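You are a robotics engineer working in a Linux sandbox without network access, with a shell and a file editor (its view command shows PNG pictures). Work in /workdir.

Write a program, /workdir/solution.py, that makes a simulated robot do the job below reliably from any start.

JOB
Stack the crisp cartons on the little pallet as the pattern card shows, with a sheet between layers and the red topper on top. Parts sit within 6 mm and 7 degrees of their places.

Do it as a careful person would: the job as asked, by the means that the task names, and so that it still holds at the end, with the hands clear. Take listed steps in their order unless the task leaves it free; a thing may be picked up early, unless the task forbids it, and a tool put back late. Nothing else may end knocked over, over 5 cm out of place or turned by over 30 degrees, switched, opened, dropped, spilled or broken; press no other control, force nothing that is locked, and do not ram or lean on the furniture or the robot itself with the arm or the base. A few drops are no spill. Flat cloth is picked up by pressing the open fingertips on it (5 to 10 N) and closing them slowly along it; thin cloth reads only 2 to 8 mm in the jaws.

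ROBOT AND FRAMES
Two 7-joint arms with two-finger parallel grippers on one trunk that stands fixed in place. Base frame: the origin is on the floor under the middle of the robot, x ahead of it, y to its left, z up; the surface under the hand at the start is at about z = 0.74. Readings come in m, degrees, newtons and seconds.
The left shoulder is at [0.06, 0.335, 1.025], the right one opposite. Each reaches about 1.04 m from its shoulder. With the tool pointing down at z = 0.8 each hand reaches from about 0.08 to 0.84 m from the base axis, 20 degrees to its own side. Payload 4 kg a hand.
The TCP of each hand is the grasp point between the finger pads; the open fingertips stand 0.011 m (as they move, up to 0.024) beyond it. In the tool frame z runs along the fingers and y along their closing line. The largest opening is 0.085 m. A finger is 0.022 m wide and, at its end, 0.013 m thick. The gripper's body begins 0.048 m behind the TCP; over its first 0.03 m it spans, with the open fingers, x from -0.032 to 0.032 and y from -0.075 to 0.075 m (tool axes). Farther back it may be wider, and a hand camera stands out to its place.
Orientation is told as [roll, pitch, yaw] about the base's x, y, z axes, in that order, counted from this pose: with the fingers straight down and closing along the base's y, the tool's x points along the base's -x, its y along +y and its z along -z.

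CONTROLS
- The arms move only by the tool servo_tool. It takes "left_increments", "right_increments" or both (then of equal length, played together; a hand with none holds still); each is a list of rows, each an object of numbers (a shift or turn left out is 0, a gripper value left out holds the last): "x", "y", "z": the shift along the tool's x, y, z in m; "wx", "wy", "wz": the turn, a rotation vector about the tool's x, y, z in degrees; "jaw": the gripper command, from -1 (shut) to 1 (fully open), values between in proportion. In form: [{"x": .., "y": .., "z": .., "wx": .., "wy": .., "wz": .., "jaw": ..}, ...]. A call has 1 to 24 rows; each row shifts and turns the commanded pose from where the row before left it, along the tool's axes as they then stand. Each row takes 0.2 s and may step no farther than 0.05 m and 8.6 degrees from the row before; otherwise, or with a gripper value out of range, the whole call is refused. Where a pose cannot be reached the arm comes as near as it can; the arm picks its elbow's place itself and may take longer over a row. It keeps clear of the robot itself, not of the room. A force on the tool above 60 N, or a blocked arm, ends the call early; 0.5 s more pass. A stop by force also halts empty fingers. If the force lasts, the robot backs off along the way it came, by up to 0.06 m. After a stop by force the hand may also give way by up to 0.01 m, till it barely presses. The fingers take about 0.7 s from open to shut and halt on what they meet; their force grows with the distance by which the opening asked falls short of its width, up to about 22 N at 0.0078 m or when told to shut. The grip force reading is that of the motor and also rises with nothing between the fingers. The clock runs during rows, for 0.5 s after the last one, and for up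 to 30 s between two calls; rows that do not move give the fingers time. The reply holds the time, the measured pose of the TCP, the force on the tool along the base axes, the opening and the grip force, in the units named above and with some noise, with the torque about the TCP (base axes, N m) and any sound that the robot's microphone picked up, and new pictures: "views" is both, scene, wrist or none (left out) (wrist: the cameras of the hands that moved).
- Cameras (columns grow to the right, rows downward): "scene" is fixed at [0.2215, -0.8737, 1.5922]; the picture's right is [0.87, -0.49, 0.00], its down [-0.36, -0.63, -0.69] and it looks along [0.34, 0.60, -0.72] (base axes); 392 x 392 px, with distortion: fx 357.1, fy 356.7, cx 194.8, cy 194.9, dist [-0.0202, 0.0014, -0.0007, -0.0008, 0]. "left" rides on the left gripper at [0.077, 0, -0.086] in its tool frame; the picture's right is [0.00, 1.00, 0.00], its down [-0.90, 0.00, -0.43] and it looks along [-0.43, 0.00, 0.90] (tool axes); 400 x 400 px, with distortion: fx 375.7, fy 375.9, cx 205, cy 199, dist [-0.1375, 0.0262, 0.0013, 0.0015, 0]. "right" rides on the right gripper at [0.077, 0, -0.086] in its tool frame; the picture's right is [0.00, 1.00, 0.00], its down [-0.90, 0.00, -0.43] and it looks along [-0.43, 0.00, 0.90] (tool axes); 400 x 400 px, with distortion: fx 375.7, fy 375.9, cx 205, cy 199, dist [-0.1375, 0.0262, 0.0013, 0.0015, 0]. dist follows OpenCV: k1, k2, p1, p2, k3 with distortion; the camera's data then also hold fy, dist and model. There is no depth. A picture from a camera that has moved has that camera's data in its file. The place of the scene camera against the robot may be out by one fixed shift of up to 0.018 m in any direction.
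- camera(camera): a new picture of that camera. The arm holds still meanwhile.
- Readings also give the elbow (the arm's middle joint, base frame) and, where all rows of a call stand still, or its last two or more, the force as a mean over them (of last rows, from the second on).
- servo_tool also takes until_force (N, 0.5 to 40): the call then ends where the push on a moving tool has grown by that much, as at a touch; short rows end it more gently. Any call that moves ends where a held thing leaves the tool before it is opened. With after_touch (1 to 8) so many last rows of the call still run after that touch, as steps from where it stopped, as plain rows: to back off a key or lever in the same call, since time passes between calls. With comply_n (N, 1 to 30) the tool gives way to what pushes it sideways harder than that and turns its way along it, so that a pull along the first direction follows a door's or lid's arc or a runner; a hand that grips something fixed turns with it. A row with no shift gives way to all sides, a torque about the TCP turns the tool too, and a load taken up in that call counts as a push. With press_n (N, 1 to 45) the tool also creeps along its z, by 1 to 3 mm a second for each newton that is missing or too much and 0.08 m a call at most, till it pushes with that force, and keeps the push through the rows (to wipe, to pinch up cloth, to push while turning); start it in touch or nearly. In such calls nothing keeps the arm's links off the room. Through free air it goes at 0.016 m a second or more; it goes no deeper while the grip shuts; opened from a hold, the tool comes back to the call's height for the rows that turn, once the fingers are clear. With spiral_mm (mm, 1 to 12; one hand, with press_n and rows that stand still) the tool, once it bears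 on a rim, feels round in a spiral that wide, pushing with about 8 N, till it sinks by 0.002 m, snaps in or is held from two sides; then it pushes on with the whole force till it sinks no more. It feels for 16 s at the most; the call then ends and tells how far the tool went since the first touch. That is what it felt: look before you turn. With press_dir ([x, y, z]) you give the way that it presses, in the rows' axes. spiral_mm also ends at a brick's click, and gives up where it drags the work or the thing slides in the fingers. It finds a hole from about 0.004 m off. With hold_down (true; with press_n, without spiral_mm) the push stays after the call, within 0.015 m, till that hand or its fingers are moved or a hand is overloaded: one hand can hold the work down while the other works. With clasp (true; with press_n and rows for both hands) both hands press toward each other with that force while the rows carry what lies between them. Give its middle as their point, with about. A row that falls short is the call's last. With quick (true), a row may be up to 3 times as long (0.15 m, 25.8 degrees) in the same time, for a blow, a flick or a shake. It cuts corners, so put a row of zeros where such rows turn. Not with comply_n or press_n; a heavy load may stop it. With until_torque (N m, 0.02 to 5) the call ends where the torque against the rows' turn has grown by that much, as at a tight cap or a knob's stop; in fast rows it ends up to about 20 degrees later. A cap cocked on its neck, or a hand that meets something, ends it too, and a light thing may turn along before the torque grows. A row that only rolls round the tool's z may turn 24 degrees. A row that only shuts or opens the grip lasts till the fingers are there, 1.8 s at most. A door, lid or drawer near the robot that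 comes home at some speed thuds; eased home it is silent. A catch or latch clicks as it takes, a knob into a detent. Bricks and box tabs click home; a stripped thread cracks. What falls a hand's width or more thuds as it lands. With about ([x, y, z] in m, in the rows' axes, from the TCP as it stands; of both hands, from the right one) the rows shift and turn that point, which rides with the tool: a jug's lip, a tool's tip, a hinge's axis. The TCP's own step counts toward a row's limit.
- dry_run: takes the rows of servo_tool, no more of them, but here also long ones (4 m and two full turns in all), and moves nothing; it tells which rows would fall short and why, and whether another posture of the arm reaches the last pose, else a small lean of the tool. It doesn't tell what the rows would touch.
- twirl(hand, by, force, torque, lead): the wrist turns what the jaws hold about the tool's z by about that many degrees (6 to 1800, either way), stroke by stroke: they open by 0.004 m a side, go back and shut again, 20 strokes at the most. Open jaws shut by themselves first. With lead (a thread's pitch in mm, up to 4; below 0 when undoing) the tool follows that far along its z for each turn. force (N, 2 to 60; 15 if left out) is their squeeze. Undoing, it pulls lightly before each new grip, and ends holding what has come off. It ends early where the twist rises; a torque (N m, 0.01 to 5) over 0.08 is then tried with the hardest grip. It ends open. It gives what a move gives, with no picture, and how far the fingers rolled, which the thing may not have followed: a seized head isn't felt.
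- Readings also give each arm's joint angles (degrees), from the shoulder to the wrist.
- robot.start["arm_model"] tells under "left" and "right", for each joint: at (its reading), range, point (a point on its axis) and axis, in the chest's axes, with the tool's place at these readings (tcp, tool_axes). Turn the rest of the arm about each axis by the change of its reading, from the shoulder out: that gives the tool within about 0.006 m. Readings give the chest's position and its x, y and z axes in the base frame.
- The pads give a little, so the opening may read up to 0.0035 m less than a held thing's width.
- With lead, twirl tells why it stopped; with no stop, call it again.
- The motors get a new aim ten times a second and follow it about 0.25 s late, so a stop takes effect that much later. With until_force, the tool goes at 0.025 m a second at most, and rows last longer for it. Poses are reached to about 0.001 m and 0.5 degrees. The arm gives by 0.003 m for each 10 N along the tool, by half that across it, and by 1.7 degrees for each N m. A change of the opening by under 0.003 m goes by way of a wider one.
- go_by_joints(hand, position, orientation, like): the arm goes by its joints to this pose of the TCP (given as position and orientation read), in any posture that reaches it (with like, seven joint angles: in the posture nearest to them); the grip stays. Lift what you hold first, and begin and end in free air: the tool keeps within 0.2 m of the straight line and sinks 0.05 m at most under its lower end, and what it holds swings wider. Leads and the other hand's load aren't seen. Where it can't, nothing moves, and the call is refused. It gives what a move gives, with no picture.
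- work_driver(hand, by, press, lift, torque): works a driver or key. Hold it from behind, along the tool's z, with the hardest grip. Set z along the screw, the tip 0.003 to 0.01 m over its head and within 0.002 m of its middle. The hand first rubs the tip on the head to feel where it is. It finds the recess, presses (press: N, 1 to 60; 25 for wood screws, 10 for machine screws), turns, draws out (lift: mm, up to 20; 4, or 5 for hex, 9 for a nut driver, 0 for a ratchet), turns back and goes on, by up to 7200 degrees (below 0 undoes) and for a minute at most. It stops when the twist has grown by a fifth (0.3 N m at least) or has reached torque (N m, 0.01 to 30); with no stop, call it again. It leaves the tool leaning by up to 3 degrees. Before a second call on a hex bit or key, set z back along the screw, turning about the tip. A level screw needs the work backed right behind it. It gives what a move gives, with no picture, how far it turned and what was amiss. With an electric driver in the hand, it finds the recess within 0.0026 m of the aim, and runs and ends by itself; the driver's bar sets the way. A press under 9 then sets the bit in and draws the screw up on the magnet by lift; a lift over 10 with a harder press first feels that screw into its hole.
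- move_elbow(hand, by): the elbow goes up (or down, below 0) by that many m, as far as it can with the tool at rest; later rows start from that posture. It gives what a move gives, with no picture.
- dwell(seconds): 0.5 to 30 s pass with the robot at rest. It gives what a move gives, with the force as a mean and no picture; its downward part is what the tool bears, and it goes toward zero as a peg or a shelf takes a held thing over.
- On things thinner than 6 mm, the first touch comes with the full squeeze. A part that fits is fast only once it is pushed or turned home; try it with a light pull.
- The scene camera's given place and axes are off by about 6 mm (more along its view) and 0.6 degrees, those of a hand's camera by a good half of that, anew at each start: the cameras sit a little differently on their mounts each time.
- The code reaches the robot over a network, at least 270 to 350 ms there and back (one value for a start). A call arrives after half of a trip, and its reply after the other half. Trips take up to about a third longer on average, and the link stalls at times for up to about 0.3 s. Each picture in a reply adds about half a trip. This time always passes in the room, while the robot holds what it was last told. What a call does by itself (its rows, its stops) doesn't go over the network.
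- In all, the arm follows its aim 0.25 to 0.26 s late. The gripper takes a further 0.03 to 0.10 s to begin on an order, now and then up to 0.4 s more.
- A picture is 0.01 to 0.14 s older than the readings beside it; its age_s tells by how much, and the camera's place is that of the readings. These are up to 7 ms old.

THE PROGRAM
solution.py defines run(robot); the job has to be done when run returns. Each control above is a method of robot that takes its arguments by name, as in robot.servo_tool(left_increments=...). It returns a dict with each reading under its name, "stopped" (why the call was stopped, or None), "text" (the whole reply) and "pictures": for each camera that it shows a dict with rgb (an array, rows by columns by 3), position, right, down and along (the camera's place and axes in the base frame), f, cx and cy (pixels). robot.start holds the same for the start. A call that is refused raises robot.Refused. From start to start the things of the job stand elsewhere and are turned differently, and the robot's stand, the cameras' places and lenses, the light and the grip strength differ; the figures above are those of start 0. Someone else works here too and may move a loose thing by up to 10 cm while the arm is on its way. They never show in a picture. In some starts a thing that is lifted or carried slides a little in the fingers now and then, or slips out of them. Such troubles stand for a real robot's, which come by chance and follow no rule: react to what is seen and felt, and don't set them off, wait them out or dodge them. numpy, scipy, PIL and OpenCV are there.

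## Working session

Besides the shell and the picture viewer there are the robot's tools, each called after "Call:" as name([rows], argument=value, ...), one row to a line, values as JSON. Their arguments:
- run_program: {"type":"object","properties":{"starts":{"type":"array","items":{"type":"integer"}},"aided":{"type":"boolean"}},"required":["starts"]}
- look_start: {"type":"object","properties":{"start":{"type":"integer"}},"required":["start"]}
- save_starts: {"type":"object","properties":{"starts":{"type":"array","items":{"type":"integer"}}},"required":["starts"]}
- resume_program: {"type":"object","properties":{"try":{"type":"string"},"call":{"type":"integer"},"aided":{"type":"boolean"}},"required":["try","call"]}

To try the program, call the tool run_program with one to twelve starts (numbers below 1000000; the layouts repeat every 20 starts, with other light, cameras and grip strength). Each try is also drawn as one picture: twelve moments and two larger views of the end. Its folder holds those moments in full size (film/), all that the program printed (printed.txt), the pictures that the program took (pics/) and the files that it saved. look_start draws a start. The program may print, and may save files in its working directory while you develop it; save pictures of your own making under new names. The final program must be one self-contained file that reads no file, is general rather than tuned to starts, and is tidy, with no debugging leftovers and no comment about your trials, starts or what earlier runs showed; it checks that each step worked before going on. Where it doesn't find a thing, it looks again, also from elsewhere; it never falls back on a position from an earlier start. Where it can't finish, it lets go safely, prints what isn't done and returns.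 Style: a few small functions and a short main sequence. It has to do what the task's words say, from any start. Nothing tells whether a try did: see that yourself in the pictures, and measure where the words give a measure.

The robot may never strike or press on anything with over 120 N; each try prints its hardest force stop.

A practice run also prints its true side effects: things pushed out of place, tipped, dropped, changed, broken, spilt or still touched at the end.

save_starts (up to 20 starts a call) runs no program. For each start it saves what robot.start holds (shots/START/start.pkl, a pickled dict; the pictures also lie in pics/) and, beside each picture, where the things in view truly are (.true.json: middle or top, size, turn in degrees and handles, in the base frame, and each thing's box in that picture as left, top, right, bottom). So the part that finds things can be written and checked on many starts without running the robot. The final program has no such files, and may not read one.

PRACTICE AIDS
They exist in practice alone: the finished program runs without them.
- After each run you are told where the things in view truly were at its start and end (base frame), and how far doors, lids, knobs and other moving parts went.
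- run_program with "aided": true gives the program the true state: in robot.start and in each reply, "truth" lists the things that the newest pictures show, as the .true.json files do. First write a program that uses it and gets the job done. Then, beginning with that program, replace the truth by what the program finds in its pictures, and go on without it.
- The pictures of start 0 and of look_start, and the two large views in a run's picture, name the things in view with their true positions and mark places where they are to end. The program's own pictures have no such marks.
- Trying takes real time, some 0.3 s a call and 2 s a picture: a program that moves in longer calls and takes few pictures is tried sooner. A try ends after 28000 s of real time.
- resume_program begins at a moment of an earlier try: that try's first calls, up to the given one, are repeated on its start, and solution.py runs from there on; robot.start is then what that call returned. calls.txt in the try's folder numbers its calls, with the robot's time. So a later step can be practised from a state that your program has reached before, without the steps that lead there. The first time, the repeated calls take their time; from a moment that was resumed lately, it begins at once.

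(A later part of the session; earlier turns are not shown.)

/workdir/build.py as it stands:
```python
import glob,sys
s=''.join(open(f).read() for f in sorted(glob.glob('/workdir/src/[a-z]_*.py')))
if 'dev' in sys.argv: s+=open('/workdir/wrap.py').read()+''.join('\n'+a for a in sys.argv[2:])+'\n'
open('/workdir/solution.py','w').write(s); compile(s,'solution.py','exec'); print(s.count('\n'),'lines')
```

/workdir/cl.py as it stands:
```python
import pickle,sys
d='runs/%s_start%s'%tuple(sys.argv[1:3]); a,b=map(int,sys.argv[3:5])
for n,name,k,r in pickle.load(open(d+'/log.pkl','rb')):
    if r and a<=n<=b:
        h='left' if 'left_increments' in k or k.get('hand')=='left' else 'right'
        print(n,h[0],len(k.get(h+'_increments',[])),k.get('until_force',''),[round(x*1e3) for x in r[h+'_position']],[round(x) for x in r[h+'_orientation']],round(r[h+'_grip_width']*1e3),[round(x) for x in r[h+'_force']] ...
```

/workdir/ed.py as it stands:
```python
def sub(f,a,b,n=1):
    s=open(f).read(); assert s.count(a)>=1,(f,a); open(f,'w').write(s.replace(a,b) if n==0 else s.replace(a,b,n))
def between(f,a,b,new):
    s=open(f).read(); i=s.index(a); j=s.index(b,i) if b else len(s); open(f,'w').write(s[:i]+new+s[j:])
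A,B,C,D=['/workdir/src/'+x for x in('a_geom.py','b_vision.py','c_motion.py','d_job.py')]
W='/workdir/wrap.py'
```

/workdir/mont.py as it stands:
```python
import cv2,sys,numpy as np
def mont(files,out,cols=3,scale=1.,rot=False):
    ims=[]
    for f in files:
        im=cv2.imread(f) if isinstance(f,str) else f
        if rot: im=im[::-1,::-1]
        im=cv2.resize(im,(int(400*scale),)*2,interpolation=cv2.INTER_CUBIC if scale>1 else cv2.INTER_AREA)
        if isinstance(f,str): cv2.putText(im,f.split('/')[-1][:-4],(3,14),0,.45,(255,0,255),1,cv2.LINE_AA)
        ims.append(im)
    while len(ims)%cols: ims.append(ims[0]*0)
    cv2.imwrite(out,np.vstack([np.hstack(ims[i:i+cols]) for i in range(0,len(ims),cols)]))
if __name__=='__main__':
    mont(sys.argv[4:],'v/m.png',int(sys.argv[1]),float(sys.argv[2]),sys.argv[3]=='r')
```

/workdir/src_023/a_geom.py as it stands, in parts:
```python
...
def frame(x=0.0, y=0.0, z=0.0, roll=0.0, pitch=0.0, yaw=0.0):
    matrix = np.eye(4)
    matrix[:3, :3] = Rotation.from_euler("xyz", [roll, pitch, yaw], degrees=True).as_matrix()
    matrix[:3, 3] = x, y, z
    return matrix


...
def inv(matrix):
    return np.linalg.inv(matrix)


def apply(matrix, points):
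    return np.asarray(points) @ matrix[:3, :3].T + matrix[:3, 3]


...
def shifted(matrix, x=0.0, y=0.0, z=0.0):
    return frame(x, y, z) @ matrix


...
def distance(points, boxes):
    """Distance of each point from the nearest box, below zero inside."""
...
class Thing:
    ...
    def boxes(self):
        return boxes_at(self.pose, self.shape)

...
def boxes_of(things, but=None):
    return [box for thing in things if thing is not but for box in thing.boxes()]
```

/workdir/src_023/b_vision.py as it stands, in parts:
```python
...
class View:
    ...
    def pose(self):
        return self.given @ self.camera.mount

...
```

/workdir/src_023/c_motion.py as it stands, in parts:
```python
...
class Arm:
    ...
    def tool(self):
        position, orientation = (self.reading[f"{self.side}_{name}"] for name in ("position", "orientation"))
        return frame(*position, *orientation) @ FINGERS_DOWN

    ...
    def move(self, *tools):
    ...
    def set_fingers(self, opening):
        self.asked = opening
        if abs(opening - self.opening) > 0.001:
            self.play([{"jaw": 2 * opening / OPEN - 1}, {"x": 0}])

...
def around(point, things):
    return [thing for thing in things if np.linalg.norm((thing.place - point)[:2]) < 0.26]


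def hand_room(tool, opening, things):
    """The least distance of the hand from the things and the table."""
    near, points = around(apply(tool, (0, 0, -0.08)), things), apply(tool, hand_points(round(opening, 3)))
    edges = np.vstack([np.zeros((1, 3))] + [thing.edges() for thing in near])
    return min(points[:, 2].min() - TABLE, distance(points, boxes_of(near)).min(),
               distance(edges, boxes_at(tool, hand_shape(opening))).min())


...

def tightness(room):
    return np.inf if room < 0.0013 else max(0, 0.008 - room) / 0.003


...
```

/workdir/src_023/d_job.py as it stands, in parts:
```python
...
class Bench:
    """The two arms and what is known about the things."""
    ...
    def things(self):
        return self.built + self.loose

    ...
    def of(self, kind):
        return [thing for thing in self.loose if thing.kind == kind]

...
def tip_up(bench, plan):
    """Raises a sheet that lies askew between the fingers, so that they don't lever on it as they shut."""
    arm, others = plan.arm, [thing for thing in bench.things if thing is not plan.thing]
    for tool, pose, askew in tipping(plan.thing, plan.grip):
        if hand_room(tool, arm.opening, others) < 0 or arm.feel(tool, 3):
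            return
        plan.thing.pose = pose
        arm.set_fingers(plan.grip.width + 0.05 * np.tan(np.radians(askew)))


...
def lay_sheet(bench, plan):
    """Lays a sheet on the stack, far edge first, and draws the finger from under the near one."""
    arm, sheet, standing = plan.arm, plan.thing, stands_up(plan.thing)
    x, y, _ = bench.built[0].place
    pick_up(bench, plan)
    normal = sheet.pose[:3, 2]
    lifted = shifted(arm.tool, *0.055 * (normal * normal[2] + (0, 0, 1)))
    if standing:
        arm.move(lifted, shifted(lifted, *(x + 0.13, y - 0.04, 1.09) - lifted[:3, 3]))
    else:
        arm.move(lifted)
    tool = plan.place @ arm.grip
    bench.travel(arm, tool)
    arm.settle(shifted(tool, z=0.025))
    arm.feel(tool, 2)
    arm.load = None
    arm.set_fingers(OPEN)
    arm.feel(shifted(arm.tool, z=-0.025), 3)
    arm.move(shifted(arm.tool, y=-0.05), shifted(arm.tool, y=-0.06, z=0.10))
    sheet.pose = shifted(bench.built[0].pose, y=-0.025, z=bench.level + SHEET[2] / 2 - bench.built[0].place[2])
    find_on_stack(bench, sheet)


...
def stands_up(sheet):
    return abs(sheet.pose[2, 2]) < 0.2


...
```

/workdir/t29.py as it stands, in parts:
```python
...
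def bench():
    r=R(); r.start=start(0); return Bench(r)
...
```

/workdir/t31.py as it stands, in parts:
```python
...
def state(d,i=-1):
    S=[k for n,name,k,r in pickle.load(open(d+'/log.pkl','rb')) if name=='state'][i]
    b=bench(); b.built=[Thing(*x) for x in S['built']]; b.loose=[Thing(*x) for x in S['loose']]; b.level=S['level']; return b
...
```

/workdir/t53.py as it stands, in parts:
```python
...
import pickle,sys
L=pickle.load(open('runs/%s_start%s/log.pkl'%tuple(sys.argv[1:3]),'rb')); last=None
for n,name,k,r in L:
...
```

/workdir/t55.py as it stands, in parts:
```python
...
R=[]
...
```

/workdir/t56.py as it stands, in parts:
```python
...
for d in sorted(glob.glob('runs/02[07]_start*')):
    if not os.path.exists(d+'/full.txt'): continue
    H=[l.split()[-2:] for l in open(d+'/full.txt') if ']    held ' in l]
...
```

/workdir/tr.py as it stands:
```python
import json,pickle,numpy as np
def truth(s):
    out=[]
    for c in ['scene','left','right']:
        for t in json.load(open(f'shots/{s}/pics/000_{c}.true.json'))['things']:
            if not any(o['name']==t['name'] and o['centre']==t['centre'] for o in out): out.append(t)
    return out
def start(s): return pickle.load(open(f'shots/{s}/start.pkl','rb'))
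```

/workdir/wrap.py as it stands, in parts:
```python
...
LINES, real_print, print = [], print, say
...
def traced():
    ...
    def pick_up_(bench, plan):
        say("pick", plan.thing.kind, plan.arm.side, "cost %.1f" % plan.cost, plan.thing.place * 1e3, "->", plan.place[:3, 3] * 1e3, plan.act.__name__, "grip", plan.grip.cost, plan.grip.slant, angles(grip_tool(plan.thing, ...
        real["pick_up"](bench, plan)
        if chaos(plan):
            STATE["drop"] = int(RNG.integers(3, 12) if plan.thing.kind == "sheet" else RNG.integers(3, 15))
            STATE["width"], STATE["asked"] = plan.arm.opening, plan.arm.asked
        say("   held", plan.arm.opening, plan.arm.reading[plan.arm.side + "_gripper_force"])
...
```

```bash
cd /workdir; export OMP_NUM_THREADS=1; python3 cl.py 039 830 221 234 | cut -c1-120; grep -h "pick sheet\|sits sheet\|held 0.00\|held 0.01" runs/039_*/full.txt | sed -E 's/ +/ /g' | grep -A2 "cost [0-9.]* .*grip [1-9]\|cost [0-9][0-9]" | cut -c1-150; cat > e66.py <<'E'
from ed import *
sub(D,'''        arm.set_fingers(plan.grip.width + 0.05 * np.tan(np.radians(askew)))
''','''        if askew:
            arm.set_fingers(plan.grip.width + 0.05 * np.tan(np.radians(askew)))
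''')
sub(C,'''def tightness(room):''','''def clearest_lift(arm, things):
    """The shift upward along which the hand and its load keep farthest from the things."""
    others = [other for other in around(arm.load.place, things) if other is not arm.load]
    edges = np.vstack([other.edges() for other in others])

    def room(shift):
        load = Thing(arm.load.kind, shifted(arm.load.pose, *shift))
        return np.minimum([distance(load.edges(), boxes_of(others)).min(), distance(edges, load.boxes()).min(),
                           hand_room(shifted(arm.tool, *shift), arm.opening, others)], 0.02).sum()

    shifts = np.array([(x, y, 0.055) for x, y in itertools.product((0, -0.025, 0.025), repeat=2)])
    return max(shifts, key=lambda shift: sum(room(share * shift) for share in (0.25, 0.5, 1)))


def tightness(room):''')
sub(D,'''    normal = sheet.pose[:3, 2]
    lifted = shifted(arm.tool, *0.055 * (normal * normal[2] + (0, 0, 1)))
    if standing:
        arm.move(lifted, shifted(lifted, *(x + 0.13, y - 0.04, 1.09) - lifted[:3, 3]))
    else:
        arm.move(lifted)
''','''    if standing:
        arm.move(shifted(arm.tool, z=0.055), shifted(arm.tool, *(x + 0.13, y - 0.04, 1.09) - arm.tool[:3, 3]))
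    else:
        arm.move(shifted(arm.tool, *clearest_lift(arm, bench.things)))
''')
E
python3 e66.py; cat > t54.py <<'E'
from dev import *
from tr import start
np.set_printoptions(precision=1,suppress=True,linewidth=200)
class Rob: start=start(0)
for d in sorted(glob.glob('runs/03[5-9]_*')):
    try: L=pickle.load(open('%s/log.pkl'%d,'rb'))
    except: continue
    txt=open(d+'/full.txt').read().split('\n'); R={n:r for n,name,k,r in L if r}
    for line in txt:
        if 'sits sheet' in line:
            c=int(line[1:].split()[0]); state=[k for n,name,k,r in L if name=='state' and n<=c][-1]
            t=min((t for t in R[c]['truth'] if 'sheet' in t['name']),key=lambda t:np.linalg.norm(np.subtract(t['centre'],R[c]['right_position']))) if any('sheet' in t['name'] for t in R[c]['truth']) else None
            b=Bench(Rob); b.built=[Thing(*x) for x in state['built']]; b.loose=[Thing(*x) for x in state['loose']]
            arm=b.right; arm.reading=R[c]
            sheet=min(b.of('sheet'),key=lambda s:np.linalg.norm(s.place-t['centre']))
            if stands_up(sheet): continue
            # sheet in the finger plane, towards its true centre
            loc=apply(inv(arm.tool),t['centre']); sheet.pose=arm.tool@frame(loc[0],0,loc[2],roll=90); arm.load=sheet
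            n=sheet.pose[:3,2]
            print(d,c,np.array(t['centre'])-b.built[0].place,'n',n*np.sign(n[2])*100,'lift',clearest_lift(arm,b.things)*1e3)
E
python3 t54.py
```

```text
221 r 1 4 [608, -324, 830] [-19, 10, -118] 53 [0, 0, -1] J [-20, 58, -28, 63, 7, 76, 63]   
222 r 1 3 [592, -322, 851] [-19, 10, -118] 53 [0, -1, 0] J [-21, 55, -29, 67, 6, 76, 63]   
223 r 2  [592, -322, 851] [-19, 10, -118] 32 [0, 0, 0] J [-21, 54, -29, 67, 6, 75, 63]   
224 r 1 3 [576, -313, 869] [-19, 10, -118] 32 [-1, 0, 0] J [-22, 51, -29, 70, 5, 75, 62]   
225 r 2  [576, -313, 869] [-19, 10, -118] 21 [0, 0, -1] J [-21, 52, -29, 70, 5, 76, 61]   
226 r 1 3 [555, -306, 883] [-19, 10, -118] 21 [0, 0, 0] J [-23, 48, -30, 75, 4, 74, 61]   
227 r 2  [555, -306, 882] [-19, 10, -118] 12 [1, 0, 0] J [-23, 48, -30, 75, 4, 74, 61]   
228 r 1 3 [533, -297, 893] [-19, 10, -118] 12 [-1, 0, 1] J [-23, 44, -31, 80, 4, 72, 60]   
229 r 2  [532, -297, 894] [-18, 10, -118] 4 [1, 0, 2] J [-23, 44, -31, 80, 4, 72, 60]   
230 r 2  [532, -297, 894] [-18, 10, -118] 3 [1, 0, 2] J [-23, 44, -31, 80, 4, 72, 60]   
231 r 2  [532, -297, 894] [-18, 10, -118] 3 [0, 0, 3] J [-23, 44, -31, 80, 4, 72, 60]   
232 r 2  [515, -290, 955] [-19, 10, -118] 3 [1, -1, 1] J [-24, 38, -32, 80, 1, 78, 59]   
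233 r 13  [421, -236, 970] [-65, 0, -180] 3 [0, 0, 0] J [-49, 40, -31, 112, -44, 68, 50]   
234 r 1  [421, -239, 932] [-65, 0, -180] 3 [0, 0, -1] J [-48, 45, -30, 113, -43, 64, 53]   
[209 525s] pick sheet right cost 12.4 [ 523.1 -202.2 803.8] -> [ 369.7 -175.2 878.9] lay_sheet grip 4.5 -20 [-17.6 -0.1 -89.9] [ -65. 0. -179.9] 0.053
[224 582s] sits sheet True err [ 0.2 -0.7 0.5 0.1 73. ]
[224 582s] held 0.0029 21.1
--
[417 1014s] pick sheet right cost 37.0 [ 535.4 -204.8 781.6] -> [ 369.7 -175.2 947.9] lay_sheet grip 6.1 -20 [-69.7 -0. 153.7] [67.1 10.3 23. ] 0.028
[460 1139s] pick sheet right cost 40.0 [ 535.4 -204.7 781.6] -> [ 369.7 -175.2 947.9] lay_sheet grip 6.1 -20 [-69.7 -0. 153.7] [67.1 10.3 23. ] 0.028
[474 1176s] sits sheet True err [-5.6 -5.3 -3.4 1.1 16. ]
[474 1176s] held 0.0045 9.1
--
[468 1166s] pick sheet right cost 11.5 [ 574.1 -258.5 804.1] -> [ 419.9 -224.7 947.9] lay_sheet grip 2.5 -20 [-19.2 0.2 -90. ] [ -65. 0. -179.9] 0.053
[482 1227s] sits sheet True err [-1.1 -0.4 1.4 -0.5 72. ]
[482 1227s] held 0.0031 7.3
--
[180 439s] pick sheet right cost 12.7 [ 507.8 -245. 833.1] -> [ 420. -224.8 878.9] lay_sheet grip 2.5 20 [ 27.6 0.5 -90.4] [ -65. 0. -179.9] 0.0530000
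[195 498s] sits sheet True err [ -0.2 0.2 1.7 0.6 117. ]
[195 498s] held 0.0028 26.9
--
[378 924s] pick sheet right cost 11.3 [ 573.7 -252.4 804. ] -> [ 420. -224.8 947.9] lay_sheet grip 2.5 -20 [-18.4 -0. -89.9] [ -65. 0. -179.9] 0.05300
[393 981s] sits sheet True err [-0.4 -0.6 0.7 0.2 72. ]
[393 981s] held 0.003 27.0
--
[380 920s] pick sheet right cost 17.4 [ 508.7 -158.5 800.6] -> [ 370.1 -174.5 947.9] lay_sheet grip 3.2 20 [ 48.4 -38.1 -147.5] [67.1 10.3 23. ] 0.053
[394 980s] sits sheet True err [ -1.3 7. -7.2 -4.6 110. ]
[394 980s] held 0.0101 26.3
--
[215 545s] pick sheet right cost 13.9 [ 558.2 -290.2 795.3] -> [ 419.8 -174.2 878.9] lay_sheet grip 5.0 -40 [ -18.9 10. -117.5] [ -65. 0. -179.9] 0.05
[231 605s] sits sheet True err [ -0.6 -5.6 10.7 -29.1 73. ]
[231 605s] held 0.003 4.7
--
[449 1060s] pick sheet right cost 11.5 [ 524.2 -199.9 822.2] -> [ 419.8 -174.2 947.9] lay_sheet grip 3.5999999999999996 0 [ 17.7 0.3 -89.5] [ -65. 0. 
[461 1114s] sits sheet True err [ -0.7 0.8 1.7 0.3 108. ]
[461 1114s] held 0.0031 23.5
--
[193 494s] pick sheet right cost 14.0 [ 523.3 -185.2 803.6] -> [ 370. -174.4 878.9] lay_sheet grip 6.1 -20 [-17.5 0.1 -90. ] [ -65. 0. -179.9] 0.05300
[209 554s] sits sheet True err [-0.1 0.6 0.2 0.2 73. ]
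[209 554s] held 0.0034 11.1
--
[383 925s] pick sheet right cost 18.4 [ 508.6 -175.1 800.6] -> [ 370. -174.4 947.9] lay_sheet grip 5.7 -40 [-28.6 -38.1 147.4] [67.1 10.3 23. ] 0.0530
[402 988s] sits sheet True err [ -1.8 -20.9 -3.3 11.4 94. ]
[402 988s] held 0.014 37.0
--
[204 530s] pick sheet right cost 15.1 [ 623. -204.8 803.2] -> [ 469.7 -174.7 878.9] lay_sheet grip 4.5 20 [ 20.6 -19.3 74.1] [ -67.1 -10.3 -157. ] 0.0
[219 579s] sits sheet True err [ 0.3 1.1 -2.5 0.9 70. ]
[219 579s] held 0.0028 25.6
--
[427 1011s] pick sheet right cost 11.4 [ 571.3 -199.4 825.3] -> [ 469.7 -174.7 947.9] lay_sheet grip 3.5999999999999996 0 [ 16.1 2.2 -92.6] [ -65. 0. 
[439 1065s] sits sheet True err [ -1.4 3.1 5.5 -0.2 106. ]
[439 1065s] held 0.0028 25.4
runs/035_start3354 340 [0.1 0.  0. ] n [ 74.  -28.2  61.1] lift [25. 25. 55.]
runs/035_start3396 239 [ 0.1 -0.   0. ] n [89.8  0.1 44. ] lift [  0. -25.  55.]
runs/037_start3354 37 [0.1 0.  0. ] n [ 75.1 -28.3  59.7] lift [ 25. -25.  55.]
runs/038_start3354 44 [0.2 0.  0.1] n [ 76.3 -30.6  56.9] lift [ 25. -25.  55.]
runs/039_start821 224 [ 0.1 -0.   0. ] n [-95.5  -0.1  29.6] lift [  0. -25.  55.]
runs/039_start821 474 [ 0.2 -0.   0. ] n [14.8 30.5 94.1] lift [ 25. -25.  55.]
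runs/039_start823 276 [ 0.1 -0.   0. ] n [90.6 -0.5 42.4] lift [  0. -25.  55.]
runs/039_start823 482 [ 0.1 -0.   0. ] n [-94.5   0.1  32.7] lift [  0. -25.  55.]
runs/039_start826 195 [ 0.1 -0.   0.1] n [88.8 -0.2 46. ] lift [  0. -25.  55.]
runs/039_start826 393 [ 0.1 -0.   0. ] n [-95.    0.1  31.2] lift [  0. -25.  55.]
runs/039_start828 394 [ 0.2 -0.   0.1] n [ 76.2 -31.1  56.9] lift [ 25. -25.  55.]
runs/039_start830 231 [ 0.1 -0.1  0. ] n [-86.6  39.1  31.3] lift [ 25. -25.  55.]
runs/039_start830 461 [ 0.1 -0.   0. ] n [95.2  0.2 30.6] lift [  0. -25.  55.]
runs/039_start835 209 [ 0.1 -0.   0. ] n [-95.4  -0.4  30.1] lift [ 0. 25. 55.]
runs/039_start835 402 [0.2 0.  0.1] n [74.4 56.  36.4] lift [-25.  25.  55.]
runs/039_start838 219 [ 0.1 -0.   0. ] n [-93.2  14.1  33.3] lift [  0. -25.  55.]
runs/039_start838 439 [ 0.1 -0.   0. ] n [95.7 -6.4 28.4] lift [  0. -25.  55.]
```

```bash
cd /workdir; export OMP_NUM_THREADS=1; cat > e67.py <<'E'
from ed import *
between(C,'def clearest_lift(arm, things):','def tightness(room):','''def clearest_lift(arm, things):
    """The shift upward along which the hand and its load keep farthest from the things."""
    others = [other for other in around(arm.load.place, things) if other is not arm.load]

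    def room(shift):
        load = Thing(arm.load.kind, shifted(arm.load.pose, *shift))
        gaps = [min(distance(load.edges(), other.boxes()).min(), distance(other.edges(), load.boxes()).min())
                for other in others] + [hand_room(shifted(arm.tool, *shift), arm.opening, others)]
        return np.minimum(gaps, 0.015).sum() - 0.15 * np.abs(shift[:2]).sum()

    shifts = np.array([(x, y, 0.055) for x, y in itertools.product((0, -0.02, 0.02), repeat=2)])
    return max(shifts, key=lambda shift: sum(room(share * shift) for share in (0.25, 0.5, 1)))


''')
E
python3 e67.py; python3 t54.py
```

```text
runs/035_start3354 340 [0.1 0.  0. ] n [ 74.  -28.2  61.1] lift [20.  0. 55.]
runs/035_start3396 239 [ 0.1 -0.   0. ] n [89.8  0.1 44. ] lift [ 0.  0. 55.]
runs/037_start3354 37 [0.1 0.  0. ] n [ 75.1 -28.3  59.7] lift [ 20. -20.  55.]
runs/038_start3354 44 [0.2 0.  0.1] n [ 76.3 -30.6  56.9] lift [20.  0. 55.]
runs/039_start821 224 [ 0.1 -0.   0. ] n [-95.5  -0.1  29.6] lift [ 0.  0. 55.]
runs/039_start821 474 [ 0.2 -0.   0. ] n [14.8 30.5 94.1] lift [ 20. -20.  55.]
runs/039_start823 276 [ 0.1 -0.   0. ] n [90.6 -0.5 42.4] lift [ 0.  0. 55.]
runs/039_start823 482 [ 0.1 -0.   0. ] n [-94.5   0.1  32.7] lift [ 0.  0. 55.]
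runs/039_start826 195 [ 0.1 -0.   0.1] n [88.8 -0.2 46. ] lift [ 0.  0. 55.]
runs/039_start826 393 [ 0.1 -0.   0. ] n [-95.    0.1  31.2] lift [ 0.  0. 55.]
runs/039_start828 394 [ 0.2 -0.   0.1] n [ 76.2 -31.1  56.9] lift [20.  0. 55.]
runs/039_start830 231 [ 0.1 -0.1  0. ] n [-86.6  39.1  31.3] lift [ 20. -20.  55.]
runs/039_start830 461 [ 0.1 -0.   0. ] n [95.2  0.2 30.6] lift [20.  0. 55.]
runs/039_start835 209 [ 0.1 -0.   0. ] n [-95.4  -0.4  30.1] lift [ 0.  0. 55.]
runs/039_start835 402 [0.2 0.  0.1] n [74.4 56.  36.4] lift [ 0.  0. 55.]
runs/039_start838 219 [ 0.1 -0.   0. ] n [-93.2  14.1  33.3] lift [  0. -20.  55.]
runs/039_start838 439 [ 0.1 -0.   0. ] n [95.7 -6.4 28.4] lift [ 20. -20.  55.]
```

```bash
cd /workdir; export OMP_NUM_THREADS=1; sed -i 's/RNG.integers(3, 12) if/RNG.integers(3, 18) if/' wrap.py; rm -r src_023; cp -r src src_023; python3 build.py dev 'MAX_MISHAPS = 6' 'VIEW_CAP = 42' 'MAX_CLOCK = 2600' "CHAOS = '(kind==\"sheet\" and \"sheet\" not in count and (plan.place[2,3]>0.91 or RNG.random()<0.5)) or (kind==\"topper\" and \"topper\" not in count and RNG.random()<0.6) or (kind in COLOURS and not set(count)&set(COLOURS) and RNG.random()<0.15)'"
```

```text
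1790 lines
```

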